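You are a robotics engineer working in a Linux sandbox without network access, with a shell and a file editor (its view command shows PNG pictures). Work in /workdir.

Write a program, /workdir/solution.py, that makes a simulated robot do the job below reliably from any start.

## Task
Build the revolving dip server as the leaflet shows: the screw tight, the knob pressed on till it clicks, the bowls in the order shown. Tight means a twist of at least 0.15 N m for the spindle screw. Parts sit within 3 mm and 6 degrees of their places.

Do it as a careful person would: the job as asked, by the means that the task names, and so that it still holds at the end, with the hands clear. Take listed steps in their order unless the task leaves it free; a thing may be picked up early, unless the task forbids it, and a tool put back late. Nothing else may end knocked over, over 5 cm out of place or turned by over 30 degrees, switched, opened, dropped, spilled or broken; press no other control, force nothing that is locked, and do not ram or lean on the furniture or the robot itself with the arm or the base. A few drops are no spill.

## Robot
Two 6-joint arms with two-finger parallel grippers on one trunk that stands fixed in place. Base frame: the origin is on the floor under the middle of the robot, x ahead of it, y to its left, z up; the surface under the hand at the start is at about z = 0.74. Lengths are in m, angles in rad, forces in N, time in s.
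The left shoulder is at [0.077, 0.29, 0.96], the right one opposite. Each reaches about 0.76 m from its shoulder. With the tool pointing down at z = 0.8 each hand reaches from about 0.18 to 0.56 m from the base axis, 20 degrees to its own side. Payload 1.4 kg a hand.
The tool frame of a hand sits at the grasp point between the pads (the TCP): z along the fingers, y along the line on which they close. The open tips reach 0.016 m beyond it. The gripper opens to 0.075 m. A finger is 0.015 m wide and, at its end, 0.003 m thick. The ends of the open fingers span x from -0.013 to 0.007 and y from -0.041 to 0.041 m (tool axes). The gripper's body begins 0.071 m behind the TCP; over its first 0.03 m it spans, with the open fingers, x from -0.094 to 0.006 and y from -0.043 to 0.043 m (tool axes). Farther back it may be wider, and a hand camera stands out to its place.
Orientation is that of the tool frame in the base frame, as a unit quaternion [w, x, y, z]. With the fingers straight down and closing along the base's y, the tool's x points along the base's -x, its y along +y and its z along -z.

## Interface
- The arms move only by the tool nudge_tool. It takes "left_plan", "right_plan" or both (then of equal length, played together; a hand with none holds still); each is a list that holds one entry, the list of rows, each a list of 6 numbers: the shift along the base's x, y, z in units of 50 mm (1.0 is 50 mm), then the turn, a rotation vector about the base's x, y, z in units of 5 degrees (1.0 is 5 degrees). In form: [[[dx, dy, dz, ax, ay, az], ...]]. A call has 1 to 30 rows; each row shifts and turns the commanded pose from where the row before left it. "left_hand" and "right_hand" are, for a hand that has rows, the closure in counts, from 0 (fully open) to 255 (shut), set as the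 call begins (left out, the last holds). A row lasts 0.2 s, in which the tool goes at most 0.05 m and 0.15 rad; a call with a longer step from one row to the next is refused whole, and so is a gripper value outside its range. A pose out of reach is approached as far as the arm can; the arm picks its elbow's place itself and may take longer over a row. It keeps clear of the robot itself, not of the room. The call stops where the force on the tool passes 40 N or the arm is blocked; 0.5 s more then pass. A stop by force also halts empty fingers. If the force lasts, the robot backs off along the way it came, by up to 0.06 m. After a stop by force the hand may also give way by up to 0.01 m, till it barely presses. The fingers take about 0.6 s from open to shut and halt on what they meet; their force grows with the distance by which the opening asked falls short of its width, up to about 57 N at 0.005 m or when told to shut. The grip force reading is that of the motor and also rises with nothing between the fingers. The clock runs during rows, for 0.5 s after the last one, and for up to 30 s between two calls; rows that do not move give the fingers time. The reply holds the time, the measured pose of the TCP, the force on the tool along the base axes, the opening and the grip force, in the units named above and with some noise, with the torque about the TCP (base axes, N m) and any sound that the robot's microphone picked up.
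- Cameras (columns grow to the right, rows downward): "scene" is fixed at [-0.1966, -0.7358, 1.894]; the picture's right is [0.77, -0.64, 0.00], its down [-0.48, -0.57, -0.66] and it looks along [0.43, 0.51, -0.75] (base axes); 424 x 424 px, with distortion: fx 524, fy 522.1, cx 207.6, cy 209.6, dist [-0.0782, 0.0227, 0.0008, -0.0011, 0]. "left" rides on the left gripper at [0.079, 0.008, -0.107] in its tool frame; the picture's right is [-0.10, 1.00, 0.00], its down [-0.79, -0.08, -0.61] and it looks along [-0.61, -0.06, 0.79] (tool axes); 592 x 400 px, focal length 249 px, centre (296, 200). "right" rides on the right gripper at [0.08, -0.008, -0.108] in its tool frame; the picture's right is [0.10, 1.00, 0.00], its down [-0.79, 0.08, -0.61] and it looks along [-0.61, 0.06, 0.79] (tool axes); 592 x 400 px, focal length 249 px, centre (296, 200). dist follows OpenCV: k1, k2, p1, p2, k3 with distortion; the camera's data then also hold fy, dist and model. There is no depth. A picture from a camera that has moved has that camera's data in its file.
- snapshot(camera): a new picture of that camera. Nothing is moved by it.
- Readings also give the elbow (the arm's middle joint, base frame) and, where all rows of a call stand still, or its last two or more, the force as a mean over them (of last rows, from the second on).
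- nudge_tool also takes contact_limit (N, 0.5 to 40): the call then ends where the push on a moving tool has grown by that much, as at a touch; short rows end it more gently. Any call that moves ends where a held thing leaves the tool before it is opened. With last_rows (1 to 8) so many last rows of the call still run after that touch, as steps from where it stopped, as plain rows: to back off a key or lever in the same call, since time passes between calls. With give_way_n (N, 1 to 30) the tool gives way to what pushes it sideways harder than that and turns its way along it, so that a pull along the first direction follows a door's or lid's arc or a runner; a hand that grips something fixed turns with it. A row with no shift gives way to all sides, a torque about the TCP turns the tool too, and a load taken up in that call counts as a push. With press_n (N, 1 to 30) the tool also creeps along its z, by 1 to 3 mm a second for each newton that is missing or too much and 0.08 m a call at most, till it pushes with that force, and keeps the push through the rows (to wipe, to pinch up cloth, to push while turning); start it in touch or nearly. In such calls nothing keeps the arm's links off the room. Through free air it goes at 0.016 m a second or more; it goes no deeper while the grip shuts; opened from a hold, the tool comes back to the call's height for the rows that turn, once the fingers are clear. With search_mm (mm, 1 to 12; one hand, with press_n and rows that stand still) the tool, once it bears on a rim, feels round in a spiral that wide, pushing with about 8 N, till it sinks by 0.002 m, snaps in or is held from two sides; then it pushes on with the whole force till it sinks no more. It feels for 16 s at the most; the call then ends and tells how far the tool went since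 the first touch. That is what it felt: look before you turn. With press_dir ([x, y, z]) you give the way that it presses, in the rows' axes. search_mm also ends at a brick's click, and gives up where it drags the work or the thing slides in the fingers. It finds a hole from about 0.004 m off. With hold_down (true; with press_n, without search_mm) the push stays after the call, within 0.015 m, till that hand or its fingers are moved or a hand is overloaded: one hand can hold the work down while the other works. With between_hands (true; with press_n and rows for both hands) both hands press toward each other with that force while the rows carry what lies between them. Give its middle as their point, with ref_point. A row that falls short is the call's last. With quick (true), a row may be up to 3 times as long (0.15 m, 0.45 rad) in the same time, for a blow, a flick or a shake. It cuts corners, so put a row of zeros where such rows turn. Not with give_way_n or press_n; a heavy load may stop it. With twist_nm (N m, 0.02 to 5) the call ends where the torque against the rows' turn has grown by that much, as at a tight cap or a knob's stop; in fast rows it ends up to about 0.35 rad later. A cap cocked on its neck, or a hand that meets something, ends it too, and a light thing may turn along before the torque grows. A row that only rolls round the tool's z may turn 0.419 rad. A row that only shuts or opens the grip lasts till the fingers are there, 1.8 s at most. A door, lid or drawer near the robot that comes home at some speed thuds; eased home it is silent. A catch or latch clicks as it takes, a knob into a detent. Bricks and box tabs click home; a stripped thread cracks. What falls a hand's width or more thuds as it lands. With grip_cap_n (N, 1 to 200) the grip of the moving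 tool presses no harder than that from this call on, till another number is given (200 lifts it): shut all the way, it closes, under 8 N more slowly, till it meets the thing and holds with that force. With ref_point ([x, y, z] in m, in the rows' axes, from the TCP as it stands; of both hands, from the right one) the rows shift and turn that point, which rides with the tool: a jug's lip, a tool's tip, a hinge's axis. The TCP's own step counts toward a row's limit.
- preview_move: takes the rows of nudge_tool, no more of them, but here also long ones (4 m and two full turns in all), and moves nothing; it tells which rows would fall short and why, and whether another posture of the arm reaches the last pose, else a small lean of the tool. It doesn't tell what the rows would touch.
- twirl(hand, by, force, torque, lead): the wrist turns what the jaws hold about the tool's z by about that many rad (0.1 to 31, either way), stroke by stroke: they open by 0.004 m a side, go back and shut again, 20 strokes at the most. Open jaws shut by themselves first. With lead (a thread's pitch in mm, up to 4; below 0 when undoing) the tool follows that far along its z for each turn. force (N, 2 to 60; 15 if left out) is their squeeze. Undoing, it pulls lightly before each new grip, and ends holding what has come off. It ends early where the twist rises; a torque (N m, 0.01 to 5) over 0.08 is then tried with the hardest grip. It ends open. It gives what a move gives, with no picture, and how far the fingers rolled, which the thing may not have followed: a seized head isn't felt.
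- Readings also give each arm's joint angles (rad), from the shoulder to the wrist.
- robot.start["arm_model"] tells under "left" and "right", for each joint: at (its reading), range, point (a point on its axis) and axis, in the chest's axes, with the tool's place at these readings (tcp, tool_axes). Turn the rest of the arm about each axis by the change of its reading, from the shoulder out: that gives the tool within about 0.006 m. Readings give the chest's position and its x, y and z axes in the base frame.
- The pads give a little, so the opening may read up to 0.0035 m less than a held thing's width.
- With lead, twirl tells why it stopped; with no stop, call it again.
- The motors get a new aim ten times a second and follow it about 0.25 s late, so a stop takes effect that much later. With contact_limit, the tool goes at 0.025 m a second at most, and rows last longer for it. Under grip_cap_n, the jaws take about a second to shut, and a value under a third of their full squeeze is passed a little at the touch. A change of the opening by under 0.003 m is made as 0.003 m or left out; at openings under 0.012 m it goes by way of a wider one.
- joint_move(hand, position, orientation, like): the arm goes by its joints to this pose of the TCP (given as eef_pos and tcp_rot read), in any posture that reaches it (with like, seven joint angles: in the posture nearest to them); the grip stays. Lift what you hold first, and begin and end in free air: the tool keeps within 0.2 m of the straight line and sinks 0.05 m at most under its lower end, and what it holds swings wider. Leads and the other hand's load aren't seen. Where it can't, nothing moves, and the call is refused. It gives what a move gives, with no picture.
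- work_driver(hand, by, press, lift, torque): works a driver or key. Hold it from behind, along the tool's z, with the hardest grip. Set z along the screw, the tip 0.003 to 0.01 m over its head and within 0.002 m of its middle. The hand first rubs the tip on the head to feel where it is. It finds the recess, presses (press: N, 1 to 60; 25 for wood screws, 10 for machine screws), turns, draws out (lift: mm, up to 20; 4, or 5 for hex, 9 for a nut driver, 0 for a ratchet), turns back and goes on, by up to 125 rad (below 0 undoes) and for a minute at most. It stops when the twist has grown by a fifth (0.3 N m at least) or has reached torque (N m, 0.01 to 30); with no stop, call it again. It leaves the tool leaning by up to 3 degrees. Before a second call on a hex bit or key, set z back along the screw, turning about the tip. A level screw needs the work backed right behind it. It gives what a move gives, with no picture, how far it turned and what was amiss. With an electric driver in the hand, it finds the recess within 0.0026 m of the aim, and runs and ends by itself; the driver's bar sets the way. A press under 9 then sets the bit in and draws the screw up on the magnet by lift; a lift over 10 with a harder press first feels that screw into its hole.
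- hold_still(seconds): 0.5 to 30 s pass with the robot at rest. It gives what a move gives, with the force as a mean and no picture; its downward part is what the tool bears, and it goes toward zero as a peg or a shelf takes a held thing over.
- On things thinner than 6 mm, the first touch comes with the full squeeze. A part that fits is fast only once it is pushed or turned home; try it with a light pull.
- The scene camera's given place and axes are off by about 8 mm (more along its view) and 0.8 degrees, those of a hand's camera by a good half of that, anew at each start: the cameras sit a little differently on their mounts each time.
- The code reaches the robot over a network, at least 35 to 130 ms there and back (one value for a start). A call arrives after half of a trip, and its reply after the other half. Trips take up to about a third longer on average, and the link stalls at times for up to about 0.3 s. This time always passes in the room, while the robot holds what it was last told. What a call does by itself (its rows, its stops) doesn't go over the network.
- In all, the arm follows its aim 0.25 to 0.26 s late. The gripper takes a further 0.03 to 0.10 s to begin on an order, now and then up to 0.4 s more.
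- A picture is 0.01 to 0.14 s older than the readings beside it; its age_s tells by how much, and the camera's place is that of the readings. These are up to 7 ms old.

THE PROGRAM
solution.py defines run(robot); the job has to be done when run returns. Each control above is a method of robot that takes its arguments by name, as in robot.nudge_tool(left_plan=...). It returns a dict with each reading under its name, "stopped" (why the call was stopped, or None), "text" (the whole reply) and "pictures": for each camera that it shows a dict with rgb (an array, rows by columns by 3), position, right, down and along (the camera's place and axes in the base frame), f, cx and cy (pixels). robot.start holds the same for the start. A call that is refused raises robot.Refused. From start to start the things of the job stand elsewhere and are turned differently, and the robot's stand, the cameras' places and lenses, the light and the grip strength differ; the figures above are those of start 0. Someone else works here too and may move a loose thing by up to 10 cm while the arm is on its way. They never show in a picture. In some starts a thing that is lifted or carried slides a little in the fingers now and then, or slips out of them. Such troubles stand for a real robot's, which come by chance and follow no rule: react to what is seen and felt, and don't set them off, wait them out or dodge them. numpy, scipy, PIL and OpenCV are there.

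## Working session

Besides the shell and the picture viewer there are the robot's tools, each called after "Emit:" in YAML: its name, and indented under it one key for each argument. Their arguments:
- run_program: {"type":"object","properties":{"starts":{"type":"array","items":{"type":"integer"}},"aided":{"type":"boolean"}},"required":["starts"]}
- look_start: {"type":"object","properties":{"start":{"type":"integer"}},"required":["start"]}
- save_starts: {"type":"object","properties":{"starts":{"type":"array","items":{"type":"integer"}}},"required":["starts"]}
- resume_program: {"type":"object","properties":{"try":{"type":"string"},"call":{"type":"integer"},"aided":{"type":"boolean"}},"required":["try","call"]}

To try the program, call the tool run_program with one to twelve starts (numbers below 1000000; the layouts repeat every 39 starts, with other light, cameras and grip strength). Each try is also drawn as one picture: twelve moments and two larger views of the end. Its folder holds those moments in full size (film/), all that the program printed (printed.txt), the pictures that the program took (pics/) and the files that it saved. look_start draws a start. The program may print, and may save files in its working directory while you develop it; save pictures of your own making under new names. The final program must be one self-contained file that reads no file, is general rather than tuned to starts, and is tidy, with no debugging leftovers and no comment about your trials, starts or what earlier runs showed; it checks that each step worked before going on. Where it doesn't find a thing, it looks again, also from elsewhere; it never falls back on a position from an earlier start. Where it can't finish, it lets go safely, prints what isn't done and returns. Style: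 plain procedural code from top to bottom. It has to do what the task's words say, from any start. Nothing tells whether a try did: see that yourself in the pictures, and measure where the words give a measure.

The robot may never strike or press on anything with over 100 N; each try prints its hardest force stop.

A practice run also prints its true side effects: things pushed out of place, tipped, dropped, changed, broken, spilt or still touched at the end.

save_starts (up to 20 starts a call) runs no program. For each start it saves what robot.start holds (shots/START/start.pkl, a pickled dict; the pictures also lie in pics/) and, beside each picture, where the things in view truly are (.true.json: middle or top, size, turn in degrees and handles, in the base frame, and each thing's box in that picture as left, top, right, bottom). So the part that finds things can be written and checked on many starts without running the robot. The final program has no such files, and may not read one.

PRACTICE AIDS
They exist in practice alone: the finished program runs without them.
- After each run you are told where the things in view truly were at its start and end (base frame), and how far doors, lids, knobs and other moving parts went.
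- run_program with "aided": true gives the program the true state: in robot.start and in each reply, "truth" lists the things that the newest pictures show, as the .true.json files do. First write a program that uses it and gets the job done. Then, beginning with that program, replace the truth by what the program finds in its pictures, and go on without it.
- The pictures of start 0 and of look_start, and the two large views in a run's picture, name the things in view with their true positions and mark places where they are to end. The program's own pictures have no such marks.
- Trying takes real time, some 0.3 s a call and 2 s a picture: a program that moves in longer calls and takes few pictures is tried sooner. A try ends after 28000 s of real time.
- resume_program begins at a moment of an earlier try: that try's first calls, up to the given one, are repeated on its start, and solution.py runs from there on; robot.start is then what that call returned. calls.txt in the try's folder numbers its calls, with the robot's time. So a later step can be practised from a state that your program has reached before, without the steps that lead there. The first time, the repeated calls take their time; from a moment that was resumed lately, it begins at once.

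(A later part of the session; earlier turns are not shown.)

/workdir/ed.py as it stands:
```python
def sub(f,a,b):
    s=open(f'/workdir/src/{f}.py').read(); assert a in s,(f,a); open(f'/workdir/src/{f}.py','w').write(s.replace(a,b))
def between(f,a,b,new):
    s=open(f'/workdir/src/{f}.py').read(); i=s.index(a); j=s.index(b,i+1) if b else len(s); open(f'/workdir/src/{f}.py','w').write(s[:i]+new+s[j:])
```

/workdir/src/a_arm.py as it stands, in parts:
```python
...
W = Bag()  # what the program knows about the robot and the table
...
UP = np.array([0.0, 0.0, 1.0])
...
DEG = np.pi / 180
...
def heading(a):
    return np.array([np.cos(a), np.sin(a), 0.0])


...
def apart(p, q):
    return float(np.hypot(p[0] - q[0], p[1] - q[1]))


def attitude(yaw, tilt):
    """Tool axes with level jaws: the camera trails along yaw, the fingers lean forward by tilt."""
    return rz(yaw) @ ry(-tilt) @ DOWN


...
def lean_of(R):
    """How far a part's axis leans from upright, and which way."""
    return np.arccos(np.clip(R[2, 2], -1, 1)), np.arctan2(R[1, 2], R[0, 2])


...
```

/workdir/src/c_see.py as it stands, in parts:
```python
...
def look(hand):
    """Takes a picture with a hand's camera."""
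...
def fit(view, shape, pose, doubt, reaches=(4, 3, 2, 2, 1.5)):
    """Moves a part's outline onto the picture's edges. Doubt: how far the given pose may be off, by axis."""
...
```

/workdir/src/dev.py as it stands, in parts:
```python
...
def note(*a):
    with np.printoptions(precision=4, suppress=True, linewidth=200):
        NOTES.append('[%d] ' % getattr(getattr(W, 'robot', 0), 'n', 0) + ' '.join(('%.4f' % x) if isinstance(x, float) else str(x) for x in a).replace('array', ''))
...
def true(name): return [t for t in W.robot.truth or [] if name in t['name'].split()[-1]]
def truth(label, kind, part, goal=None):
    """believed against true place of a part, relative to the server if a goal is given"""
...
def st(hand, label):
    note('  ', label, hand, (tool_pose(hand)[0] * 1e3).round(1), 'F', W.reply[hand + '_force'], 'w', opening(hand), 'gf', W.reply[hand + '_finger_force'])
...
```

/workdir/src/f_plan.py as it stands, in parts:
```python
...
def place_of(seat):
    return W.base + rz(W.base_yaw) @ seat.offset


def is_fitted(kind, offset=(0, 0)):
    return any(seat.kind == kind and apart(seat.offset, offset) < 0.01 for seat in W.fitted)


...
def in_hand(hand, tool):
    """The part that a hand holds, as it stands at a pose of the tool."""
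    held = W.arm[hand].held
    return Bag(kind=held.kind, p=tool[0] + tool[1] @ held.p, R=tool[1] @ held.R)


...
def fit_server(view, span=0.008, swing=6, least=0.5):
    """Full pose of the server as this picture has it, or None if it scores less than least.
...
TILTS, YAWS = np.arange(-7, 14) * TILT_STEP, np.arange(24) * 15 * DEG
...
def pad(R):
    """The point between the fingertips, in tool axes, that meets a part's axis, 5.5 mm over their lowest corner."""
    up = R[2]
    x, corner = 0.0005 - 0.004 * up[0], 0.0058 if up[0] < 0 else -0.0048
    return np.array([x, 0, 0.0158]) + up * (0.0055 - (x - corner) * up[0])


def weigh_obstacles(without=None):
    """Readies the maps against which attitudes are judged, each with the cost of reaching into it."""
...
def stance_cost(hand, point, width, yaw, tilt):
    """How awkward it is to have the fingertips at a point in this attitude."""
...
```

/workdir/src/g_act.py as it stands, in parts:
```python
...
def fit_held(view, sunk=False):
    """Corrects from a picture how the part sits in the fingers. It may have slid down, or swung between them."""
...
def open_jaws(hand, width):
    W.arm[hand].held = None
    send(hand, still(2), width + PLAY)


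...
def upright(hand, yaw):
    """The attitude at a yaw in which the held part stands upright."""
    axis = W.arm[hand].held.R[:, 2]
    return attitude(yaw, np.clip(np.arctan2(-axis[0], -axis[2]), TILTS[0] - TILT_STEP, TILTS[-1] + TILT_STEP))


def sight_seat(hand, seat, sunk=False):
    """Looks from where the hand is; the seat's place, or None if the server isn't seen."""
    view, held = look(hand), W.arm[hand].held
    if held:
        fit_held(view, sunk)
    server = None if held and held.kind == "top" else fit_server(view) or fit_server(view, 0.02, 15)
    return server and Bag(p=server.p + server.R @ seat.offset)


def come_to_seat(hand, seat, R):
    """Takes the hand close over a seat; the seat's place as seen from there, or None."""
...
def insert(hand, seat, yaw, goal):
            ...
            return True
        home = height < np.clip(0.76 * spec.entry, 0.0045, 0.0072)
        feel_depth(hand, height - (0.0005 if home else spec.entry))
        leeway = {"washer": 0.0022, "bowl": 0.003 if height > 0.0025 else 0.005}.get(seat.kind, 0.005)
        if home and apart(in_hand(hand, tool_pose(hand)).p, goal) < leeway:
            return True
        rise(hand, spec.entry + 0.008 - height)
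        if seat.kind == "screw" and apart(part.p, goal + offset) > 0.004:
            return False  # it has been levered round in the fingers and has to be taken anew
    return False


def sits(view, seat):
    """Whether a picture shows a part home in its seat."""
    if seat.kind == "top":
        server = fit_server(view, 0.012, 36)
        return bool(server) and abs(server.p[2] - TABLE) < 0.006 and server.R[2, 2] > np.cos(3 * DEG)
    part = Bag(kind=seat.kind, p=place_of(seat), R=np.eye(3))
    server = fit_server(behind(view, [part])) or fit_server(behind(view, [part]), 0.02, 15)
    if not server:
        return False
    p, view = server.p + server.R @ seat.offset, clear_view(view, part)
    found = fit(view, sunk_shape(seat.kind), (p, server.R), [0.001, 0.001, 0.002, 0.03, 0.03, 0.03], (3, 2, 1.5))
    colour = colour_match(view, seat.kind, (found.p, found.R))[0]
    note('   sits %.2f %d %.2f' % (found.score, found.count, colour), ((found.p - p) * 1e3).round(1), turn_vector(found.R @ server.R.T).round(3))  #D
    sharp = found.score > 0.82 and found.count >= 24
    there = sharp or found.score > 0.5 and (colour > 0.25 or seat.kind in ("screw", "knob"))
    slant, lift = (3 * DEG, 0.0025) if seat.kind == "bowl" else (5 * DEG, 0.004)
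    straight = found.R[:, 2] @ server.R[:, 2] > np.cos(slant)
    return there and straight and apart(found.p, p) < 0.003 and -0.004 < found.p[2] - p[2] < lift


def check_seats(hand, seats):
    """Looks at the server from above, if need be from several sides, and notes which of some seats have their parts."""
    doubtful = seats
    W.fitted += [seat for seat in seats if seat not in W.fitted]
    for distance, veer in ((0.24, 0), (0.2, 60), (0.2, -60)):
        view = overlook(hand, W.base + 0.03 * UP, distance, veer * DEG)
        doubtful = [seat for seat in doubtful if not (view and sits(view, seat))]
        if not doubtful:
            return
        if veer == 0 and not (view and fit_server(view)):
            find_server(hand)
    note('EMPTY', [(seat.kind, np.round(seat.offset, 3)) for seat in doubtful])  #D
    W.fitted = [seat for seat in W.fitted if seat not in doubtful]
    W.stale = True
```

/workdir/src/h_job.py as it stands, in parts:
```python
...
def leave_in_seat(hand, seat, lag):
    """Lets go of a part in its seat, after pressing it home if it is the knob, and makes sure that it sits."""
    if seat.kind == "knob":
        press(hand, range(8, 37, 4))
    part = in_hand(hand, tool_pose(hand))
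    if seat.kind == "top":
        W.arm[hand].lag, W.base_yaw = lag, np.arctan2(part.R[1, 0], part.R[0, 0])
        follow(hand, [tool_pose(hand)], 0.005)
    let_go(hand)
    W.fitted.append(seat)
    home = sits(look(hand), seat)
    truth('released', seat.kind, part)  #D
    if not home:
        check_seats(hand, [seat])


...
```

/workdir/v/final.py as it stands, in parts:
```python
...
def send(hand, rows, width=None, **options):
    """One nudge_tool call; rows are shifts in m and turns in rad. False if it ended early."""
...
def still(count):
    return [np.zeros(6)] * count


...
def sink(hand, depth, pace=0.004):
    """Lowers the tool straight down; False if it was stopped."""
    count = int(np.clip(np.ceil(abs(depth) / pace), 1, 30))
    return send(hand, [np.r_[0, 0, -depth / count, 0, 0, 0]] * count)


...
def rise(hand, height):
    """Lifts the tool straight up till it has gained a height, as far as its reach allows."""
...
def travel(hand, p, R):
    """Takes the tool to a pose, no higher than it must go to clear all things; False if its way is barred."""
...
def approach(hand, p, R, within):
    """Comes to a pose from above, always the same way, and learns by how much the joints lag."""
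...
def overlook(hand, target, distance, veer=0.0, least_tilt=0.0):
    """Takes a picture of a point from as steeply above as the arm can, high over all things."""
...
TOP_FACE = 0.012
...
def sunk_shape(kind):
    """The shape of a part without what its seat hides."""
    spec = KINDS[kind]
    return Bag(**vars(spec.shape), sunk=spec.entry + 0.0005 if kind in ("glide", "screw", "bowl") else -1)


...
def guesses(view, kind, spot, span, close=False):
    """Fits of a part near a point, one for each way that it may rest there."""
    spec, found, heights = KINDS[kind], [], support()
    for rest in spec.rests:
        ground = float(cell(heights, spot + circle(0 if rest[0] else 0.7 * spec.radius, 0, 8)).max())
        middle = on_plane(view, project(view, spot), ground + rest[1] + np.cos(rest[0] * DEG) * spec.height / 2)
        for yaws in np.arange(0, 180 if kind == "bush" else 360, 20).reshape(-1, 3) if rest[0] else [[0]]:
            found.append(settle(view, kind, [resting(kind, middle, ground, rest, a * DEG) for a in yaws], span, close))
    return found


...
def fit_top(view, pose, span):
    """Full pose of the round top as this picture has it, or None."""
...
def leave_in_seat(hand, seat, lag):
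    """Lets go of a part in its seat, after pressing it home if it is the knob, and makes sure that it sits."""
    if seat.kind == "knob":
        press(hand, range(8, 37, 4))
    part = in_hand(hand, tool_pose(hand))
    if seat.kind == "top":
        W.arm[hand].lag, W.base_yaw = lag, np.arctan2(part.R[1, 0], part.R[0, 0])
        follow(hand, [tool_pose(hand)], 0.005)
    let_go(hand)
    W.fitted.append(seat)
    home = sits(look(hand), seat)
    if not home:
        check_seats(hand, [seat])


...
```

```bash
cd /workdir && cat src/dev.py; cat L.sh; cat sb3.py; cat sb.py; cat src/c_see.py | sed -n 60,181p
```

```text
# ---- development logging
import pickle, time, traceback, zlib, base64, resource
LOG, NOTES, VIEWS, CHECK = [], [], [], []
def note(*a):
    with np.printoptions(precision=4, suppress=True, linewidth=200):
        NOTES.append('[%d] ' % getattr(getattr(W, 'robot', 0), 'n', 0) + ' '.join(('%.4f' % x) if isinstance(x, float) else str(x) for x in a).replace('array', ''))
def extra(r): return [x for x in r['text'].split('\n') if not x.startswith(('left_','right_','t:','chest','right joints','left joints','stops so far','stopped in row'))]
class Spy:
    def __init__(s, robot): s.r = robot; s.start = robot.start; s.Refused = robot.Refused; s.n = 0; s.truth = robot.start.get('truth')
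    def __getattr__(s, name):
        def call(**k):
            r = getattr(s.r, name)(**k); s.n += 1
            if r.get('truth'): s.truth = r['truth']
            LOG.append(dict(n=s.n, call=name, args=k, r={a: b for a, b in r.items() if a not in ('pictures', 'text', 'truth')}, extra=extra(r)))
            if name != 'snapshot' and (extra(r) or r['stopped']): note('!', str(r['stopped']).replace('; the commanded pose is now the measured one', ''), extra(r))
            return r
        return call
_look = look
def look(hand):
    v = _look(hand)
    d = {k: getattr(v, k) for k in ('hand', 'q', 'tool', 'width', 'f', 'mount', 'centre')}
    held = W.arm[hand].held
    d.update(n=W.robot.n, model=W.arm[hand].model.copy(), truth=W.robot.truth, tag=traceback.extract_stack()[-2].name + '/' + traceback.extract_stack()[-3].name,
             held=held and Bag(**{**vars(held), 'loose': None}), base=getattr(W, 'base', None), yaw=getattr(W, 'base_yaw', None), fitted=list(W.fitted))
    VIEWS.append(d); v.n = W.robot.n
    return v
def true(name): return [t for t in W.robot.truth or [] if name in t['name'].split()[-1]]
def truth(label, kind, part, goal=None):
    """believed against true place of a part, relative to the server if a goal is given"""
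    if part is None or not true(kind): return note('  ', label, kind, 'unseen' if part else 'NONE', *([] if goal is None else ['believed', ((part.p - goal) * 1e3).round(1)]))
    c = part.p + part.R[:, 2] * KINDS[kind].height / 2
    t = min(true(kind), key=lambda t: norm(c - t['centre']))
    out = ['err', ((c - t['centre']) * 1e3).round(1), 'tilt', t['tilt'], round(lean_of(part.R)[0] / DEG), 'z', t['foot_top_z']]
    b = true('base') or true('top')
    if goal is not None and b:
        seat = at_height(np.array(b[0]['centre']) + goal - W.base, goal[2])
        out += ['believed', ((part.p - goal) * 1e3).round(1), 'true', ((t['centre'] - part.R[:, 2] * KINDS[kind].height / 2 - seat) * 1e3).round(1)]
    note('  ', label, kind, *out)
def st(hand, label):
    note('  ', label, hand, (tool_pose(hand)[0] * 1e3).round(1), 'F', W.reply[hand + '_force'], 'w', opening(hand), 'gf', W.reply[hand + '_finger_force'])
def checkpoint(label):
    S = {k: v for k, v in vars(W).items() if k not in ('robot', 'reply', 'sightings', 'landmarks', 'costs', 'obstacles')}
    S['loose'] = [Bag(**{k: v for k, v in vars(p).items() if k not in ('seen', 'view')}) for p in W.loose]
    CHECK.append((W.robot.n, label, zlib.compress(pickle.dumps(S), 9))); note('=====', len(CHECK) - 1, label, 't=%.0f' % W.reply['t'], usage()); save()
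def restore(robot, n, blob):
    vars(W).update(pickle.loads(zlib.decompress(base64.b64decode(blob)))); W.robot, W.reply = robot, robot.start; robot.n = n
    if 'left_eef_pos' not in W.reply: W.reply = robot.hold_still(seconds=.5)
def usage():
    u = resource.getrusage(resource.RUSAGE_SELF); return 'mem %d cpu %.0f' % (u.ru_maxrss >> 10, u.ru_utime + u.ru_stime)
def save():
    open('notes.txt', 'w').write('\n'.join(NOTES) + '\n')
    pickle.dump(dict(log=LOG, views=VIEWS, truth0=W.robot.start.get('truth'), models={h: W.arm[h].model for h in SIDE}, check=CHECK,
                     tints={h: getattr(W.arm[h], 'tint', None) for h in SIDE},
                     sightings=[(v.n, p, R) for v, p, R in getattr(W, 'sightings', [])],
                     mounts={h: (W.arm[h].mount, W.arm[h].mount_weight) for h in SIDE}), open('log.pkl', 'wb'))
_list_parts = list_parts
def list_parts(*a):
    _list_parts(*a); checkpoint('listed')
def dev_run(robot, job):
    t0 = time.time()
    try:
        job(Spy(robot))
    except Exception:
        note(traceback.format_exc()); print(traceback.format_exc()[-500:])
    finally:
        note('real time', time.time() - t0, usage()); save()
_run = run
#!/bin/bash
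awk -F'[][]' -v a=$2 -v b=$3 '$2>=a && $2<=b' /workdir/runs/$1/notes.txt | grep -v "${X:-approach \[\|  server\|  held\|spare\|wood\|stock}" | cut -c1-${C:-165}
import pickle,numpy as np,collections
R=pickle.load(open('v/sb.pkl','rb'))
def ok(r):
    f=max(r['multi'],r['loose'],key=lambda t:t[0]); return f[0]>.5 and f[2]<3 and f[4]<3 and abs(f[3])<4
print('false accepts',[(r['run'],r['n']) for r in R if r['tt']>2 and ok(r)])
print('false rejects',[(r['run'],r['n'],r['close'],r['pts'],np.round(max(r['multi'],r['loose'],key=lambda t:t[0])[:5],1).tolist()) for r in R if r['tt']<=2 and not ok(r)],len(R))
# bowls: fits in the 'sits' views against the truth
from off import *
rows=[]
def fit_bowl(view,p,R,mode):
    sh=sunk_shape('bowl')
    if mode=='old': return fit(view,sh,(p,R),[.001,.001,.002,.03,.03,.03],(3,2,1.5))
    if mode=='loose': return fit(view,sh,(p,R),[.002,.002,.002,.15,.15,.03],(4,3,2,1.5))
    F=[fit(view,sh,(p,R),[.001,.001,.002,.03,.03,.03],(3,2,1.5))]
    T=[fit(view,sh,(p+.0034*UP-.0025*heading(a),rz(a)@ry(10*DEG)@rz(-a)@R),[.001,.001,.002,.03,.03,.03],(3,2,1.5)) for a in np.arange(8)*45*DEG]
    t=max(T,key=lambda f:f.score); F[0].alt=t.score; F[0].alt_tilt=np.degrees(np.arccos(min(1,t.R[:,2]@R[:,2]))); return F[0]
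for run in sorted(r for a in sys.argv[1:] for r in glob.glob('/workdir/runs/'+a)):
    if not os.path.exists(run+'/log.pkl'): continue
    D=load(os.path.basename(run))
    for d in D['views']:
        if d['tag'] not in('leave_in_seat/bring','overlook/check_seats'): continue
        seats=[s for s in d['fitted'] if s.kind=='bowl']
        if not seats: continue
        v0=getview(D,d['n'],d['model'])
        for seat in seats[-1:] if 'leave' in d['tag'] else seats:
            part=Bag(kind='bowl',p=place_of(seat),R=np.eye(3))
            server=fit_server(behind(v0,[part])) or fit_server(behind(v0,[part]),.02,15)
            if not server or not true('bowl') or not (true('top')): continue
            p,v=server.p+server.R@seat.offset,clear_view(v0,part)
            t=min(true('bowl'),key=lambda t:apart(np.array(t['centre'])-true('top')[0]['centre'],p-server.p))
            if apart(np.array(t['centre'])-true('top')[0]['centre'],p-server.p)>.015: continue
            r=dict(run=os.path.basename(run)[1:],n=d['n'],close='leave' in d['tag'],tt=t['tilt'],pts=len(outline(v,sunk_shape('bowl'),(p,server.R))[0]))
            for m in('loose','multi'):
                f=fit_bowl(v,p,server.R,m); r[m]=(f.score,f.count,np.degrees(np.arccos(min(1,f.R[:,2]@server.R[:,2]))),(f.p-p)[2]*1e3,apart(f.p,p)*1e3,getattr(f,'alt',0),getattr(f,'alt_tilt',0))
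            rows.append(r)
        NOTES.clear()
pickle.dump(rows,open('v/sb.pkl','wb'))
    grid = np.clip(uv, -9, 999).astype(np.float32).reshape(-1, uv.shape[-2], 2)
    out = cv2.remap(image, grid, None, method, borderMode=cv2.BORDER_REPLICATE)
    return out.reshape(uv.shape[:-1] + image.shape[2:])


def visible(view, uv):
    height, width = view.hidden.shape
    inside = (uv[..., 0] > 2) & (uv[..., 0] < width - 3) & (uv[..., 1] > 2) & (uv[..., 1] < height - 3)
    return inside & (sample(view.hidden, uv, cv2.INTER_NEAREST) == 0)


def find_edges(image, uv, normal, polarity, reach):
    """Offset along each normal, in pixels, of the best edge nearby, and its strength."""
    s = np.arange(-reach - 1, reach + 1.01, 0.5)
    line = sample(image, uv[:, None] + s[:, None] * normal[:, None], cv2.INTER_CUBIC)
    step = (line[:, 2:] - line[:, :-2]) / np.sqrt(4 * abs(line.mean(1, keepdims=True)) + 0.01)
    strength = np.linalg.norm(step, axis=2) * (step.sum(2) * polarity[:, None] >= 0)
    s, row = s[1:-1], np.arange(len(uv))
    k = np.argmax((strength * np.exp(-0.5 * (s / reach) ** 2))[:, 1:-1], 1) + 1
    a, b, c = strength[row, k - 1], strength[row, k], strength[row, k + 1]
    return s[k] + 0.5 * np.clip(0.5 * (a - c) / np.minimum(a - 2 * b + c, -1e-9), -1, 1), b


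def silhouette(view, profile, pose):
    """Corners of the outline of a convex turned body, given as circles: radius, height and maybe x and y."""
    points = pose[0] + np.vstack([circle(r, z, 48, *centre) for r, z, *centre in profile]) @ pose[1].T
    return points[cv2.convexHull(project(view, points).astype(np.float32), returnPoints=False)[:, 0]]


def covered(uv, corners):
    """Which pixels lie inside a convex outline, or within a pixel of it."""
    along = np.roll(corners, -1, 0) - corners
    normal = np.c_[along[:, 1], -along[:, 0]] / np.maximum(np.linalg.norm(along, axis=1), 1e-9)[:, None]
    return (np.einsum("ijk,jk->ij", uv[:, None] - corners, normal) < 1).all(1)


def outline(view, shape, pose):
    """Points on the edges that a part shows at a pose, their normals in the picture, and their polarity.

    A shape has bodies (convex profiles, the foremost first) and rings (x, y, radius, z, polarity, rear):
    circles on faces that look along its axis, which the bodies hide if rear is set. It may be sunk by some depth.
    """
    corners = [silhouette(view, profile, pose) for profile in shape.bodies]
    hulls = [project(view, c) for c in corners]
    points, tangents, signs = [np.zeros((0, 3))], [np.zeros((0, 3))], [np.zeros(0)]
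    for i, (c, hull) in enumerate(zip(corners, hulls)):
        length = np.r_[0, np.cumsum(np.linalg.norm(np.roll(hull, -1, 0) - hull, axis=1))]
        s = np.linspace(0, length[-1], int(np.clip(length[-1] / 2.5, 16, 130)), endpoint=False)
        k = np.searchsorted(length, s, "right") - 1
        along = (np.roll(c, -1, 0) - c)[k]
        p = c[k] + along * ((s - length[k]) / (length[k + 1] - length[k]))[:, None]
        keep = np.ones(len(p), bool)
        for other in hulls[:i] + hulls[i + 1:]:
            keep &= ~covered(project(view, p), other)
        points.append(p[keep]), tangents.append(along[keep]), signs.append(np.full(keep.sum(), shape.polarity))
    for x, y, radius, z, polarity, rear in shape.rings:
        facing = 1 if z > 0 else -1
        if facing * ((view.eye[0] - pose[0]) @ pose[1][:, 2] - z) < 0.015:
            continue
        p = pose[0] + circle(radius, z, int(np.clip(radius * 2400, 14, 120)), x, y) @ pose[1].T
        keep = np.ones(len(p), bool)
        for hull in hulls if rear else []:
            keep &= ~covered(project(view, p), hull)
        along = facing * (np.roll(p, 1, 0) - np.roll(p, -1, 0))
        points.append(p[keep]), tangents.append(along[keep]), signs.append(np.full(keep.sum(), polarity))
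    points, tangents = np.vstack(points), np.vstack(tangents)
    uv = project(view, points)
    t = project(view, points + 0.01 * tangents) - uv
    normal = np.c_[t[:, 1], -t[:, 0]] / np.maximum(np.linalg.norm(t, axis=1), 1e-9)[:, None]
    keep = visible(view, uv) if len(uv) else np.zeros(0, bool)
    keep &= (points - pose[0]) @ pose[1][:, 2] > getattr(shape, "sunk", -1)
    return points[keep], normal[keep], np.concatenate(signs)[keep]


def edge_jacobian(view, points, normal, pivot):
    """Pixels along the normals for each m of shift and each rad of turn about the pivot."""
    d = (points - view.eye[0]) @ view.eye[1]
    pull = np.c_[normal, -(normal * d[:, :2]).sum(1) / d[:, 2]] * view.f / d[:, 2:] @ view.eye[1].T
    return np.c_[pull, np.cross(points - pivot, pull)]


def fit(view, shape, pose, doubt, reaches=(4, 3, 2, 2, 1.5)):
    """Moves a part's outline onto the picture's edges. Doubt: how far the given pose may be off, by axis."""
    p, R = pose
    prior = 1 / np.asarray(doubt, float) ** 2
    for reach in reaches:
        points, normal, polarity = outline(view, shape, (p, R))
        if len(points) < 10:
            return Bag(p=pose[0], R=pose[1], score=0.0, count=0)
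        offset, strength = find_edges(view.image, project(view, points), normal, polarity, reach)
        J = edge_jacobian(view, points, normal, p)
        moved, step = np.r_[p - pose[0], turn_vector(R @ pose[1].T)], np.zeros(6)
        for scale in (reach, reach / 2, reach / 4, reach / 5):
            weight = np.clip(strength / 0.04, 0, 1) / (1 + ((offset - J @ step) / scale) ** 2) / (0.4 * reach) ** 2
            step = np.linalg.solve((J.T * weight) @ J + np.diag(prior), (J.T * weight) @ offset - prior * moved)
        p, R = p + step[:3], turn(step[3:]) @ R
    agree = (abs(offset - J @ step) < 0.7) & (strength > 0.015)
    return Bag(p=p, R=R, score=float(agree.mean()), count=int(agree.sum()))


def edge_match(view, shape, pose, shifts):
    """For each shift of a part, how well its outline lies on edges of the picture."""
    points, normal, polarity = outline(view, shape, pose)
    if len(points) < 10:
        return np.zeros(len(shifts))
    uv = project(view, points + shifts[:, None])
    step = sample(view.soft, uv + normal) - sample(view.soft, uv - normal)
    strength = np.linalg.norm(step, axis=2) * (step.sum(2) * polarity >= 0)
    return (np.sqrt(np.minimum(strength, 0.15)) * visible(view, uv)).mean(1)


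def lattice(span, pitch, heights=(0.0,)):
    s = np.arange(-span, span + pitch / 2, pitch)
    return np.stack(np.meshgrid(s, s, heights), -1).reshape(-1, 3)


def plan_view(view, xs, ys, z):
    """The picture laid out on a level grid, and where on it the camera sees."""
    grid = np.stack(np.broadcast_arrays(xs[:, None], ys[None, :], z), -1)
    uv = project(view, grid)
    steep = np.linalg.norm(grid - view.eye[0], axis=2) < 2.3 * (view.eye[0][2] - z)
    return sample(view.rgb, uv).astype(np.float32) + 4, visible(view, uv) & steep
```

```bash
cd /workdir && grep -n '=====' runs/039_start1041/notes.txt; grep -n '=====' runs/039_start1043/notes.txt; grep -n '=====' runs/039_start76/notes.txt; sed -n '/def overlook/,/^def /p' src/d_cal.py
```

```text
93:[104] ===== 0 listed t=140 mem 375 cpu 70
102:[123] ===== 1 glide t=195 mem 375 cpu 71
126:[152] ===== 2 glide t=229 mem 375 cpu 73
150:[181] ===== 3 glide t=260 mem 375 cpu 74
174:[211] ===== 4 glide t=298 mem 375 cpu 75
204:[245] ===== 5 glide t=339 mem 375 cpu 76
230:[276] ===== 6 glide t=377 mem 375 cpu 77
285:[357] ===== 7 bush t=497 mem 375 cpu 93
324:[393] ===== 8 top t=538 mem 375 cpu 95
395:[508] ===== 9 listed t=694 mem 375 cpu 119
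49:[104] ===== 0 listed t=147 mem 377 cpu 65
58:[123] ===== 1 glide t=204 mem 377 cpu 67
84:[154] ===== 2 glide t=243 mem 377 cpu 68
112:[186] ===== 3 glide t=281 mem 377 cpu 70
140:[218] ===== 4 glide t=321 mem 377 cpu 72
165:[247] ===== 5 glide t=358 mem 377 cpu 73
192:[279] ===== 6 glide t=399 mem 377 cpu 74
222:[312] ===== 7 bush t=442 mem 377 cpu 75
280:[369] ===== 8 top t=508 mem 377 cpu 76
303:[408] ===== 9 washer t=569 mem 377 cpu 77
328:[483] ===== 10 listed t=672 mem 377 cpu 93
366:[524] ===== 11 screw t=737 mem 377 cpu 94
400:[607] ===== 12 listed t=891 mem 377 cpu 146
492:[722] ===== 13 tighten t=1054 mem 377 cpu 158
557:[881] ===== 14 knob t=1355 mem 377 cpu 160
584:[917] ===== 15 bowl t=1406 mem 377 cpu 160
609:[947] ===== 16 bowl t=1447 mem 377 cpu 161
635:[978] ===== 17 bowl t=1488 mem 377 cpu 162
659:[1008] ===== 18 bowl t=1528 mem 377 cpu 162
683:[1038] ===== 19 bowl t=1571 mem 377 cpu 163
742:[1155] ===== 20 listed t=1726 mem 377 cpu 170
60:[108] ===== 0 listed t=151 mem 369 cpu 60
68:[127] ===== 1 glide t=214 mem 369 cpu 62
92:[156] ===== 2 glide t=246 mem 369 cpu 64
117:[186] ===== 3 glide t=283 mem 369 cpu 65
141:[215] ===== 4 glide t=317 mem 369 cpu 67
165:[244] ===== 5 glide t=350 mem 369 cpu 68
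195:[278] ===== 6 glide t=391 mem 369 cpu 69
219:[308] ===== 7 bush t=429 mem 369 cpu 70
263:[349] ===== 8 top t=479 mem 369 cpu 71
287:[389] ===== 9 washer t=537 mem 369 cpu 72
327:[432] ===== 10 screw t=590 mem 369 cpu 73
393:[517] ===== 11 tighten t=696 mem 369 cpu 80
490:[736] ===== 12 knob t=1120 mem 369 cpu 82
517:[772] ===== 13 bowl t=1168 mem 369 cpu 83
537:[847] ===== 14 listed t=1266 mem 369 cpu 86
562:[878] ===== 15 bowl t=1308 mem 369 cpu 86
588:[909] ===== 16 bowl t=1348 mem 369 cpu 87
615:[941] ===== 17 bowl t=1388 mem 369 cpu 88
673:[1005] ===== 18 bowl t=1470 mem 369 cpu 90
def overlook(hand, target, distance, veer=0.0, least_tilt=0.0):
    """Takes a picture of a point from as steeply above as the arm can, high over all things."""
    for back in (0, 0.03, -0.03, 0.06, -0.06, 0.1, 0.15, 0.2):
        aim = target - back * heading(bearing(hand, target))
        for tilt in np.arange(least_tilt, 36 * DEG, 5 * DEG):
            p, R = viewpoint(aim, distance, bearing(hand, target) + veer, tilt)
            p[2] = max(p[2], 0.89)
            if slack(hand, p, R) > 0 and p[0] > 0.17 and p[0] - 0.1 * R[0, 2] + 0.08 * R[0, 0] > 0.12:
                return look(hand) if travel(hand, p, R) else None
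    return None


def find_base():
```

```bash
cd /workdir && X='approach \[\|spare\|wood\|stock' ./L.sh 039_start1041 393 470; echo; X='approach \[\|spare\|wood\|stock' ./L.sh 039_start1043 1038 1260 | head -120
```

```text
[393]    server 0.88 192 [-1.3 -0.1  0.7] [-0.002  0.01  -0.004]
[393]    sits 1.00 34 0.80 [0.1 0.2 1.2] [-0.005 -0.006  0.   ]
[393]    server 0.87 187 [0.  0.1 0.9] [ 0.     0.012 -0.001]
[393]    sits 1.00 41 1.00 [-0.2  0.   0.2] [-0.    -0.003  0.001]
[393]    server 0.86 185 [-0.   0.   0.9] [0.    0.01  0.001]
[393]    sits 1.00 36 1.00 [-0.  -0.   0.6] [-0.003 -0.002 -0.   ]
[393]    server 0.85 184 [-0.   0.   0.9] [0.001 0.01  0.   ]
[393]    sits 0.97 31 0.52 [ 0.  -0.2  0.3] [-0.003 -0.004  0.001]
[393]    server 0.86 192 [-0.   0.   0.8] [ 0.002  0.011 -0.   ]
[393]    sits 1.00 24 0.53 [ 0.1 -0.2  0.8] [ 0.001 -0.002 -0.   ]
[393]    server 0.85 195 [ 0.  -0.   0.8] [-0.001  0.011  0.   ]
[393]    sits 0.94 15 0.51 [ 0.2 -0.2  0.6] [ 0.    -0.001 -0.   ]
[393]    server 0.90 203 [ 0.  -0.   0.8] [-0.001  0.008 -0.   ]
[393]    sits 0.61 38 0.33 [-0.3 -0.1 -0.9] [-0.004 -0.01   0.001]
[393] ===== 8 top t=538 mem 375 cpu 95
[393] move top left 4.6 [0.575 0.504 0.747] [ 15.  30. -30.  30.   0.] None
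[397]    server 0.77 133 [1.1 0.3 0.9] [-0.011  0.009 -0.004]
[402]    refind top err [-1.6 -4.5 -1.4] tilt 0 0 z [0.749, 0.78]
[406]    shut left [569.6 505.9 785.8] F [0.9, 0.2, 4.1] w 0.0355 gf 59.2000
[406]    grasp [ 1.1 -0.6 -0.1]
[412]    held 0.35 126 [-1.2 -0.4 -1.2] [ 0.007 -0.011  0.011]
[412]    lifted top err [-1.7 -3.1  2. ] tilt 2 6 z [0.774, 0.816]
[419]    held 0.35 126 [ 0.1  0.4 -1.4] [-0.008 -0.003  0.026]
[419]    hover top err [-2.7 -3.8  4.2] tilt 3 0 z [0.802, 0.85] believed [-0.6 -0.8 38.1] true [-0.4 -0.4 33.9]
[422]    lowered left [383.3  81.1 831.5] F [-1.6, -0.3, 5.3] w 0.0353 gf 59.0000
[424]    held 0.29 108 [ 0.3  0.3 -1.4] [-0.006  0.003  0.02 ]
[424]    lowered top err [-2.5 -4.3  3.3] tilt 3 0 z [0.781, 0.831] believed [-0.4 -0.5 17.2] true [-0.4  0.6 13.9]
[432]    server 0.27 95 [-3.5 -9.5  0.1] [-0.009 -0.009  0.156]
[432]    released top err [-1.  -4.7  3. ] tilt 3 1 z [0.779, 0.825]
[435]    server 0.62 237 [-1.6  0.3  9.5] [0.013 0.04  0.048]
[435]    server 0.84 321 [-1.4  0.  11.6] [ 0.01   0.057 -0.001]
[438]    server 0.53 181 [ 2.8 -1.4  7.6] [-0.017  0.035 -0.004]
[441]    server 0.36 143 [-11.3  -8.5   1.3] [-0.003  0.     0.098]
[441] EMPTY [('top', ([0.   , 0.   , 0.035]))]
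[441] SEARCH top
[444]    server 0.18 50 [ 9.3 -0.2  2.5] [-0.014 -0.012  0.024]
[444]    server 0.25 59 [ 26.  -78.7  -3.8] [0.001 0.007 0.068]
[447]    server 0.23 70 [-5.  -7.9 -0.2] [ 0.004 -0.022  0.033]
[447]    server 0.22 58 [  68.5 -104.6   -3.8] [ 0.014  0.002 -0.368]
[450]    server 0.18 55 [ 1.6 -2.1 -3.5] [0.012 0.009 0.014]
[450]    server 0.27 65 [ 43.9 -99.6   1.4] [-0.007 -0.008 -0.056]
[453]    server 0.21 53 [ 1.4 -0.2 -1.3] [ 0.005 -0.008  0.027]
[453]    server 0.14 36 [53.8 72.   1.2] [-0.004 -0.008 -0.228]

[1038]    server 0.74 264 [0.3 0.  0.6] [ 0.011  0.006 -0.003]
[1038]    sits 0.88 120 1.00 [-0.7  0.6 -1.4] [-0.015  0.001  0.004]
[1038]    released bowl err [-4.4  2.7 -0.1] tilt 0 0 z [0.781, 0.811]
[1038] ===== 19 bowl t=1571 mem 377 cpu 163
[1038] move bowl right 6.7 [ 0.471 -0.178  0.748] [15. 35. 30. 35.  0.] None
[1043]    refind 0.74 119 [ 3.2  1.5 -0.4] [ 1. 29.]
[1043]    refind bowl err [-0.5  2.8 -1.4] tilt 0 1 z [0.749, 0.779]
[1049]    shut right [ 467.5 -177.9  777.8] F [-1.1, -0.3, 1.6] w 0.0519 gf 16.6000
[1049]    grasp [-1.7 -0.1 -1.4]
[1053]    held 0.67 83 [0.7 0.4 0.2] [-0.003 -0.004 -0.   ]
[1053]    lifted bowl err [ 0.1  2.5 -0.8] tilt 1 2 z [0.771, 0.803]
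[1057]    held 0.72 88 [-0.2 -0.6  0.1] [-0.001  0.    -0.001]
[1057]    server 0.58 144 [ 0.  -0.2  0.1] [ 0.005  0.001 -0.003]
[1061]    held 0.65 75 [-3.3 -2.3  0.9] [-0.006  0.006  0.   ]
[1061]    server 0.55 115 [-1.2 -1.1  1.1] [-0.016  0.013  0.006]
[1061]    hover bowl err [-7.3  1.2  1.7] tilt 1 1 z [0.789, 0.82] believed [-3.6 -4.   9.7] true [-1.6 -2.8  8. ]
[1064]    held 0.64 79 [ 2.4  2.3 -0.8] [0.009 0.001 0.001]
[1064]    server 0.50 101 [0.9 0.6 0.9] [-0.004  0.002  0.054]
[1064]    hover bowl err [-4.4  3.2  0.7] tilt 1 0 z [0.79, 0.822] believed [4.8 0.2 9.7] true [ 4.7 -0.   8.9]
[1067]    held 0.66 81 [ 0.9  0.1 -0.3] [-0.002 -0.004  0.001]
[1067]    server 0.54 125 [0.4 0.  0.5] [-0.003  0.002 -0.006]
[1067]    hover bowl err [-3.8  3.6  0.5] tilt 1 1 z [0.793, 0.825] believed [-0.4 -0.4 12.8] true [-0.7 -0.9 12.3]
[1069]    lowered right [449.  121.6 816.2] F [-0.4, -0.2, 3.3] w 0.0517 gf 17.1000
[1071]    held 0.76 65 [-0.   0.7 -0.4] [-0.02   0.049 -0.   ]
[1071]    server 0.57 110 [ 0.4 -0.1  0.3] [-0.005 -0.007 -0.006]
[1071]    lowered bowl err [-2.2  4.4 -0.9] tilt 2 2 z [0.786, 0.818] believed [2.2 3.6 4.5] true [0.8 2.1 5.3]
[1079]    held 0.73 90 [-2.2 -1.1  0.7] [0.001 0.012 0.   ]
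[1079]    server 0.56 130 [-0.7 -0.3  0.9] [-0.003  0.     0.008]
[1079]    hover bowl err [-3.4  3.9  0.7] tilt 1 1 z [0.797, 0.828] believed [-1.7 -1.5 15.6] true [-2.7 -2.8 14.9]
[1081]    lowered right [448.  117.9 814.5] F [-2.0, -3.3, 2.7] w 0.0513 gf 17.0000
[1083]    held 0.49 42 [ 0.7  0.  -1.8] [-0.009  0.057  0.001]
[1083]    server 0.61 118 [1.4 0.9 0.3] [-0.005 -0.012 -0.022]
[1083]    lowered bowl err [-0.9  5.3 -2.2] tilt 6 3 z [0.782, 0.82] believed [-0.3 -0.4  1.9] true [-2.3 -2.1  4.2]
[1088]    server 0.50 121 [ 0.7 -0.3 -0.1] [ 0.002 -0.005 -0.03 ]
[1088]    sits 0.30 34 0.90 [-1.4  0.7  0.2] [ 0.021  0.051 -0.002]
[1088]    released bowl err [-2.9  4.3 -1.2] tilt 12 3 z [0.778, 0.822]
[1091]    server 0.64 303 [-1.3 -4.3 -1.7] [-0.024  0.009 -0.005]
[1091]    sits 0.39 40 0.92 [-1.   1.5  3.8] [ 0.001  0.014 -0.002]
[1091]    server 0.55 288 [ 0.2  2.1 -0.7] [0.005 0.006 0.003]
[1094]    server 0.72 325 [-0.7 -0.  -0.9] [0.005 0.006 0.002]
[1094]    sits 0.43 39 1.00 [-1.6  0.4  1.5] [-0.     0.035  0.001]
[1097]    server 0.59 247 [-0.5  0.5 -0.7] [-0.003  0.007  0.003]
[1097]    sits 0.38 46 0.95 [0.4 0.9 0.3] [0.022 0.022 0.004]
[1097] EMPTY [('bowl', ([0.025, 0.076, 0.042]))]
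[1097] SEARCH bowl
[1100]    server 0.51 257 [ 0.7  0.1 -1.1] [ 0.002  0.006 -0.005]
[1100]    server 0.53 266 [ 0.1  0.3 -0.7] [0.007 0.005 0.001]
[1155] ===== 20 listed t=1726 mem 377 cpu 170
[1155] move bowl left 0.1 [0.453 0.12  0.786] [-30.   5. -30.   5.   0.] None
[1160]    refind 0.49 62 [ 2.5  1.  -1.2] [ 0. 22.]
[1160]    refind bowl err [-3.2  3.4  0.2] tilt 12 0 z [0.778, 0.822]
[1164]    shut left [456.6 121.6 815.5] F [0.4, 0.1, -0.1] w 0.0530 gf 17.1000
[1164]    grasp [ 0.9 -0.5 -2.1]
[1168]    held 0.43 57 [-0.7 -1.8 -0.9] [-0.008  0.047  0.002]
[1168]    lifted bowl err [-3.6  5.3  1.1] tilt 14 2 z [0.796, 0.842]
[1172]    held 0.42 55 [-0.1 -1.9 -0.9] [-0.002  0.027  0.001]
[1172]    server 0.65 231 [ 1.1  0.9 -1.2] [ 0.001 -0.002  0.01 ]
[1177]    held 0.38 51 [-0.4 -1.7 -1.5] [-0.009  0.034  0.   ]
[1177]    server 0.61 198 [-0.1  0.5 -1.3] [ 0.007 -0.    -0.002]
[1177]    hover bowl err [-3.4  4.8  0.5] tilt 12 0 z [0.784, 0.828] believed [-2.4  1.  10.8] true [-1.9 -0.6 10.3]
[1180]    held 0.35 47 [-0.6 -2.1 -1. ] [-0.007  0.043  0.   ]
[1180]    server 0.59 195 [ 0.2 -0.3 -1.5] [ 0.007 -0.001  0.   ]
[1180]    hover bowl err [-3.6  5.1  0.3] tilt 12 0 z [0.785, 0.829] believed [-0.8  1.5 11.8] true [ 0.2 -0.7 11.5]
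[1182]    lowered left [458.9 120.8 814.1] F [0.2, -0.6, 1.7] w 0.0530 gf 17.5000
[1184]    held 0.41 49 [-0.3 -2.2 -1.3] [-0.015  0.044  0.   ]
[1184]    server 0.61 190 [ 1.3 -1.1 -1.7] [-0.003 -0.002 -0.004]
[1184]    lowered bowl err [-3.4  4.5 -0.4] tilt 11 0 z [0.778, 0.82] believed [-1.   1.8  4. ] true [ 1.  -0.9  4.3]
[1189]    server 0.63 216 [-0.4 -0.  -0.2] [-0.003 -0.005  0.002]
[1189]    sits 0.77 125 0.91 [-1.7 -1.   2.6] [-0.058  0.098 -0.009]
[1189]    released bowl err [-3.4  4.5 -0.4] tilt 10 0 z [0.779, 0.819]
[1192]    server 0.76 295 [-1.5  0.1 -1. ] [-0.003 -0.003 -0.005]
[1192]    sits 0.77 118 0.94 [-1.1 -0.5  1.9] [-0.025  0.068 -0.001]
[1192]    server 0.74 358 [ 0.1  0.2 -0.7] [ 0.001 -0.004 -0.002]
[1195]    server 0.80 354 [0.1 1.2 0.5] [-0.004  0.007  0.007]
[1195]    sits 0.71 45 0.81 [1.  0.5 0.2] [-0.001  0.03  -0.001]
[1198]    server 0.77 347 [ 0.  -2.4 -0.2] [-0.001 -0.006 -0.009]
[1198]    sits 0.99 82 1.00 [-0.3 -0.5 -1. ] [-0.001  0.003  0.001]
[1198]    server 0.76 344 [-0.2  0.  -0.4] [ 0.002 -0.003 -0.002]
[1198]    sits 0.94 62 0.78 [ 0.3 -0.2 -0. ] [ 0.004  0.007 -0.007]
[1198]    server 0.73 284 [ 0.  -0.1 -0.3] [ 0.001 -0.003  0.002]
[1198]    sits 0.96 156 0.95 [-0.1  0.4  0.1] [ 0.006  0.002 -0.002]
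[1198]    server 0.81 346 [-0.1 -0.  -0.4] [ 0.     0.    -0.004]
[1198]    sits 0.93 91 1.00 [-0.8  0.1 -0.1] [-0.004 -0.016  0.001]
[1198]    server 0.80 315 [ 0.  -0.1 -0.5] [-0.001 -0.003  0.004]
[1198]    sits 0.71 109 0.89 [-1.  -0.4  1.6] [-0.026  0.05   0.   ]
[1198]    server 0.77 379 [ 0.   0.1 -0.4] [ 0.001 -0.003 -0.001]
[1201]    server 0.65 286 [ 2.2  1.5 -1.7] [-0.01  -0.011  0.005]
[1201]    sits 0.67 40 0.88 [0.5 0.9 1.2] [-0.011  0.023 -0.003]
[1202] real time 2056.1575 mem 377 cpu 173
```

```bash
cd /workdir && cp -r src src_bak_c12 && sed -n '/^def stance_cost/,/^def grasps/p' src/f_plan.py | head -60 && python3 - <<'E'
from ed import *
# 1 bowl sits
sub('g_act','''    found = fit(view, sunk_shape(seat.kind), (p, server.R), [0.001, 0.001, 0.002, 0.03, 0.03, 0.03], (3, 2, 1.5))
''','''    found = fit(view, sunk_shape(seat.kind), (p, server.R), [0.001, 0.001, 0.002, 0.03, 0.03, 0.03], (3, 2, 1.5))
    if seat.kind == "bowl":
        askew = fit(view, sunk_shape("bowl"), (p, server.R), [0.002, 0.002, 0.002, 0.15, 0.15, 0.03], (4, 3, 2, 1.5))
        found = askew if askew.score > found.score else found
''')
sub('g_act','''    slant, lift = (3 * DEG, 0.0025) if seat.kind == "bowl" else (5 * DEG, 0.004)
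    straight = found.R[:, 2] @ server.R[:, 2] > np.cos(slant)
    return there and straight and apart(found.p, p) < 0.003 and -0.004 < found.p[2] - p[2] < lift
''','''    straight = found.R[:, 2] @ server.R[:, 2] > np.cos((3 if seat.kind == "bowl" else 5) * DEG)
    return there and straight and apart(found.p, p) < 0.003 and abs(found.p[2] - p[2]) < 0.004
''')
# 2 bowl goal from the high view
sub('g_act','''    """Looks from where the hand is; the seat's place, or None if the server isn't seen."""
    view, held = look(hand), W.arm[hand].held
    if held:
        fit_held(view, sunk)
    server = None if held and held.kind == "top" else fit_server(view) or fit_server(view, 0.02, 15)
''','''    """Looks from where the hand is; the seat's place, or None if the server isn't seen or the held part hides it."""
    view, held = look(hand), W.arm[hand].held
    if held:
        fit_held(view, sunk)
        if held.kind == "top" or held.kind == "bowl" and in_hand(hand, view.grip).p[2] < place_of(seat)[2] + 0.021:
            return None
    server = fit_server(view) or fit_server(view, 0.02, 15)
''')
sub('g_act','''            return False  # it has been levered round in the fingers and has to be taken anew
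''','''            return False  # it has been levered round in the fingers and has to be taken anew
        seen = seat.kind == "bowl" and come_to_seat(hand, seat, upright(hand, yaw))  # the top may have turned
        goal = seen.p if seen else goal
''')
# 3 askew bowl
sub('e_find','''    for rest in spec.rests:
''','''    on_rim = kind == "bowl" and is_fitted("top") and apart(spot, W.base) < 0.115
    for rest in spec.rests + [(10, 0.0034)] * int(on_rim):
''')
sub('e_find','''one for each way that it may rest there."""''','''one for each way that it may rest there; a bowl may lean on a recess's rim."""''')
# 4 top
sub('g_act','''def check_seats(hand, seats):
    """Looks at the server from above, if need be from several sides, and notes which of some seats have their parts."""
    doubtful = seats
    W.fitted += [seat for seat in seats if seat not in W.fitted]
''','''def level_top(hand, seat):
    """Looks at the top and, as long as it hangs askew on the bush, presses lightly on its high side."""
    for depth in (0.008, 0.012, 0.016, 0.02):
        view, home = overlook(hand, W.base + 0.03 * UP, 0.24), place_of(seat)
        fits = [fit_top(view, (home + z * UP, np.eye(3)), 0.008) for z in (0, 0.007, 0.014, 0.021) if view]
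        top = max(filter(None, fits), key=lambda found: found.score, default=None)
        note('   level', top and ('%.2f' % top.score, ((top.p - home) * 1e3).round(1), np.degrees(lean_of(top.R)).round(1)), [(t['tilt'], t['foot_top_z']) for t in true('top')])  #D
        if not top or apart(top.p, home) > 0.01 or top.p[2] < home[2] + 0.003 and lean_of(top.R)[0] < 1.7 * DEG:
            return
        weigh_obstacles()
        arm = (TOP_FACE + 0.0055) * UP - 0.043 * heading(lean_of(top.R)[1])
        cost, yaw, tilt = min((stance_cost(hand, home + arm, 0, yaw, tilt), yaw, tilt)
                              for yaw, tilt in product(YAWS, TILTS[7:]))
        if cost == np.inf:
            return
        R = attitude(yaw, tilt)
        p = top.p + top.R @ arm - R @ pad(R)
        send(hand, still(2), 0)
        if travel(hand, p + 0.04 * UP, R) and approach(hand, p + 0.012 * UP, R, 0.003):
            sink(hand, 0.012 + depth, 0.003)
            st(hand, 'pressed')  #D
        rise(hand, 0.04)
        open_jaws(hand, 0.06)


def check_seats(hand, seats):
    """Looks at the server from above, if need be from several sides, and notes which of some seats have their parts."""
    doubtful = seats
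    W.fitted += [seat for seat in seats if seat not in W.fitted]
    if seats[0].kind == "top":
        level_top(hand, seats[0])
''')
sub('h_job','''    home = sits(look(hand), seat)
    truth('released\'''','''    home = seat.kind != "top" and sits(look(hand), seat)
    truth('released\'''')
E
grep -n 'def lean_of' -A6 src/a_arm.py; sed -n 1,58p src/c_see.py
```

```text
def stance_cost(hand, point, width, yaw, tilt):
    """How awkward it is to have the fingertips at a point in this attitude."""
    veer, R = wrap(yaw - bearing(hand, point)), attitude(yaw, tilt)
    if abs(veer) > 106 * DEG:
        return np.inf
    p = point - R @ pad(R)
    points = hand_points(width + PLAY)
    body = p + points @ R.T - 0.006 * (points[:, 2:] < -0.05) * UP
    crowding = sum(cost for heights, cost in W.obstacles if (cell(heights, body) > body[:, 2]).any())
    room = min(slack(hand, p, R), slack(hand, p + 0.035 * UP, R)) if crowding < np.inf else -1
    if room < 0 or body[:, 0].min() < 0.09:
        return np.inf
    over_recess = is_fitted("knob") and apart(point, W.base) < 0.1
    sight = np.linspace(p + R @ CAMERA + 0.02 * UP, point + (-0.02 if over_recess else 0.005) * UP, 16)[:-2]
    failures = sum(side == hand and apart(place, point) < 0.02 and (axes * R).sum() > 2.85
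                   for side, place, axes in W.barred)
    stretch = max(0, 1.25 - true_angles(hand, p + 0.02 * UP, R)[2])
    return ((tilt / (20 * DEG)) ** 2 + (veer / (70 * DEG)) ** 2 + (stretch / 0.2) ** 2
            + (max(0, 0.12 - room) / 0.05) ** 2 + (max(0, 0.18 - body[:, 0].min()) / 0.013) ** 2
            + crowding + 20 * failures + 14 * (cell(W.obstacles[0][0], sight) > sight[:, 2]).any())


def stances(hand, point, width, yaws=YAWS):
    """For each of the tilts, the least cost of a stance at a point and the yaw that has it."""
    keys = [(hand, tuple(point.round(4)), width, round(yaw / DEG) % 360) for yaw in yaws]
    for key, yaw in zip(keys, yaws):
        if key not in W.costs:
            W.costs[key] = [stance_cost(hand, point, width, yaw, tilt) for tilt in TILTS]
    table = np.array([W.costs[key] for key in keys])
    return table.min(0), np.asarray(yaws)[table.argmin(0)]


def flipped(part):
    """A glide or bush with its ends exchanged."""
    length = KINDS[part.kind].shape.bodies[0][-1][1]
    return Bag(**{**vars(part), "p": part.p + part.R[:, 2] * length, "R": part.R @ rx(np.pi)})


def grasps(part):
87:def lean_of(R):
88-    """How far a part's axis leans from upright, and which way."""
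89-    return np.arccos(np.clip(R[2, 2], -1, 1)), np.arctan2(R[1, 2], R[0, 2])
90-
91-
92-# ---------------------------------------------------------------- arm model
93-


# ---------------------------------------------------------------- pictures and outlines

FINGER = np.array([[-55.1, 2.6, -39.5], [-17.1, 0.1, 3.0], [-4.8, 0, 15.9], [5.8, 0, 15.7], [5.8, 2.6, 15.7],
                   [5.6, 7.5, -10.7], [5.5, 21.5, -43.5]]) / 1000
FINGER_ROOT = np.array([[6, 30, -62], [6, 0, -66], [-75, 0, -66]]) / 1000


def place_camera(view, model):
    """True pose of the camera in a view."""
    p, R = corrected(view.hand, view.q, *view.tool, model)
    return p + R @ (view.mount[0] + model[10:13]), R @ turn(model[13:16]) @ view.mount[1]


def look(hand):
    """Takes a picture with a hand's camera."""
    send(hand, still(1))
    picture = W.robot.snapshot(camera=hand)["pictures"][hand]
    p, R = read_pose(hand)
    axes = np.array([picture["right"], picture["down"], picture["along"]]).T
    view = Bag(hand=hand, q=read_angles(hand), tool=(p, R), width=opening(hand), rgb=picture["rgb"], f=picture["f"],
               mount=(R.T @ (picture["position"] - p), R.T @ axes),
               centre=np.array([picture["cx"] - 0.5, picture["cy"] - 0.5]))
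    develop(view)
    return view


def develop(view):
    """Adds to a view its true camera pose, smoothed pictures and the mask of the hand's own parts."""
    model = W.arm[view.hand].model
    view.eye = place_camera(view, model)
    view.grip = corrected(view.hand, view.q, *view.tool, model)
    view.image = cv2.GaussianBlur(view.rgb.astype(np.float32) / 255, (0, 0), 0.6)
    view.soft = cv2.GaussianBlur(np.sqrt(view.image), (0, 0), 1.0)
    view.hidden = np.zeros(view.rgb.shape[:2], np.uint8)
    view.hidden[275:] = 1
    for side in (-1, 1):
        points = (np.vstack([FINGER, FINGER_ROOT]) + [0, view.width / 2, 0]) * [1, side, 1]
        uv = project(view, view.grip[0] + points @ view.grip[1].T)
        for part in (uv[[0, 1, 2, 3, 4, 5, 8, 9]], uv[[0, 5, 6, 7, 8, 9]]):
            cv2.fillConvexPoly(view.hidden, cv2.convexHull(np.round(part).astype(np.int32)), 1)
    view.hidden = cv2.dilate(view.hidden, np.ones((7, 7), np.uint8))


def project(view, points, eye=None):
    p, R = view.eye if eye is None else eye
    d = (points - p) @ R
    return view.centre + view.f * d[..., :2] / np.maximum(d[..., 2:], 1e-3)


def on_plane(view, uv, z):
    """Where the rays of pixels meet a level plane."""
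    xy = (np.asarray(uv, float) - view.centre) / view.f
    ray = np.concatenate([xy, np.ones_like(xy[..., :1])], -1) @ view.eye[1].T
    return view.eye[0] + ray * (z - view.eye[0][2]) / np.minimum(ray[..., 2:], -1e-3)
```

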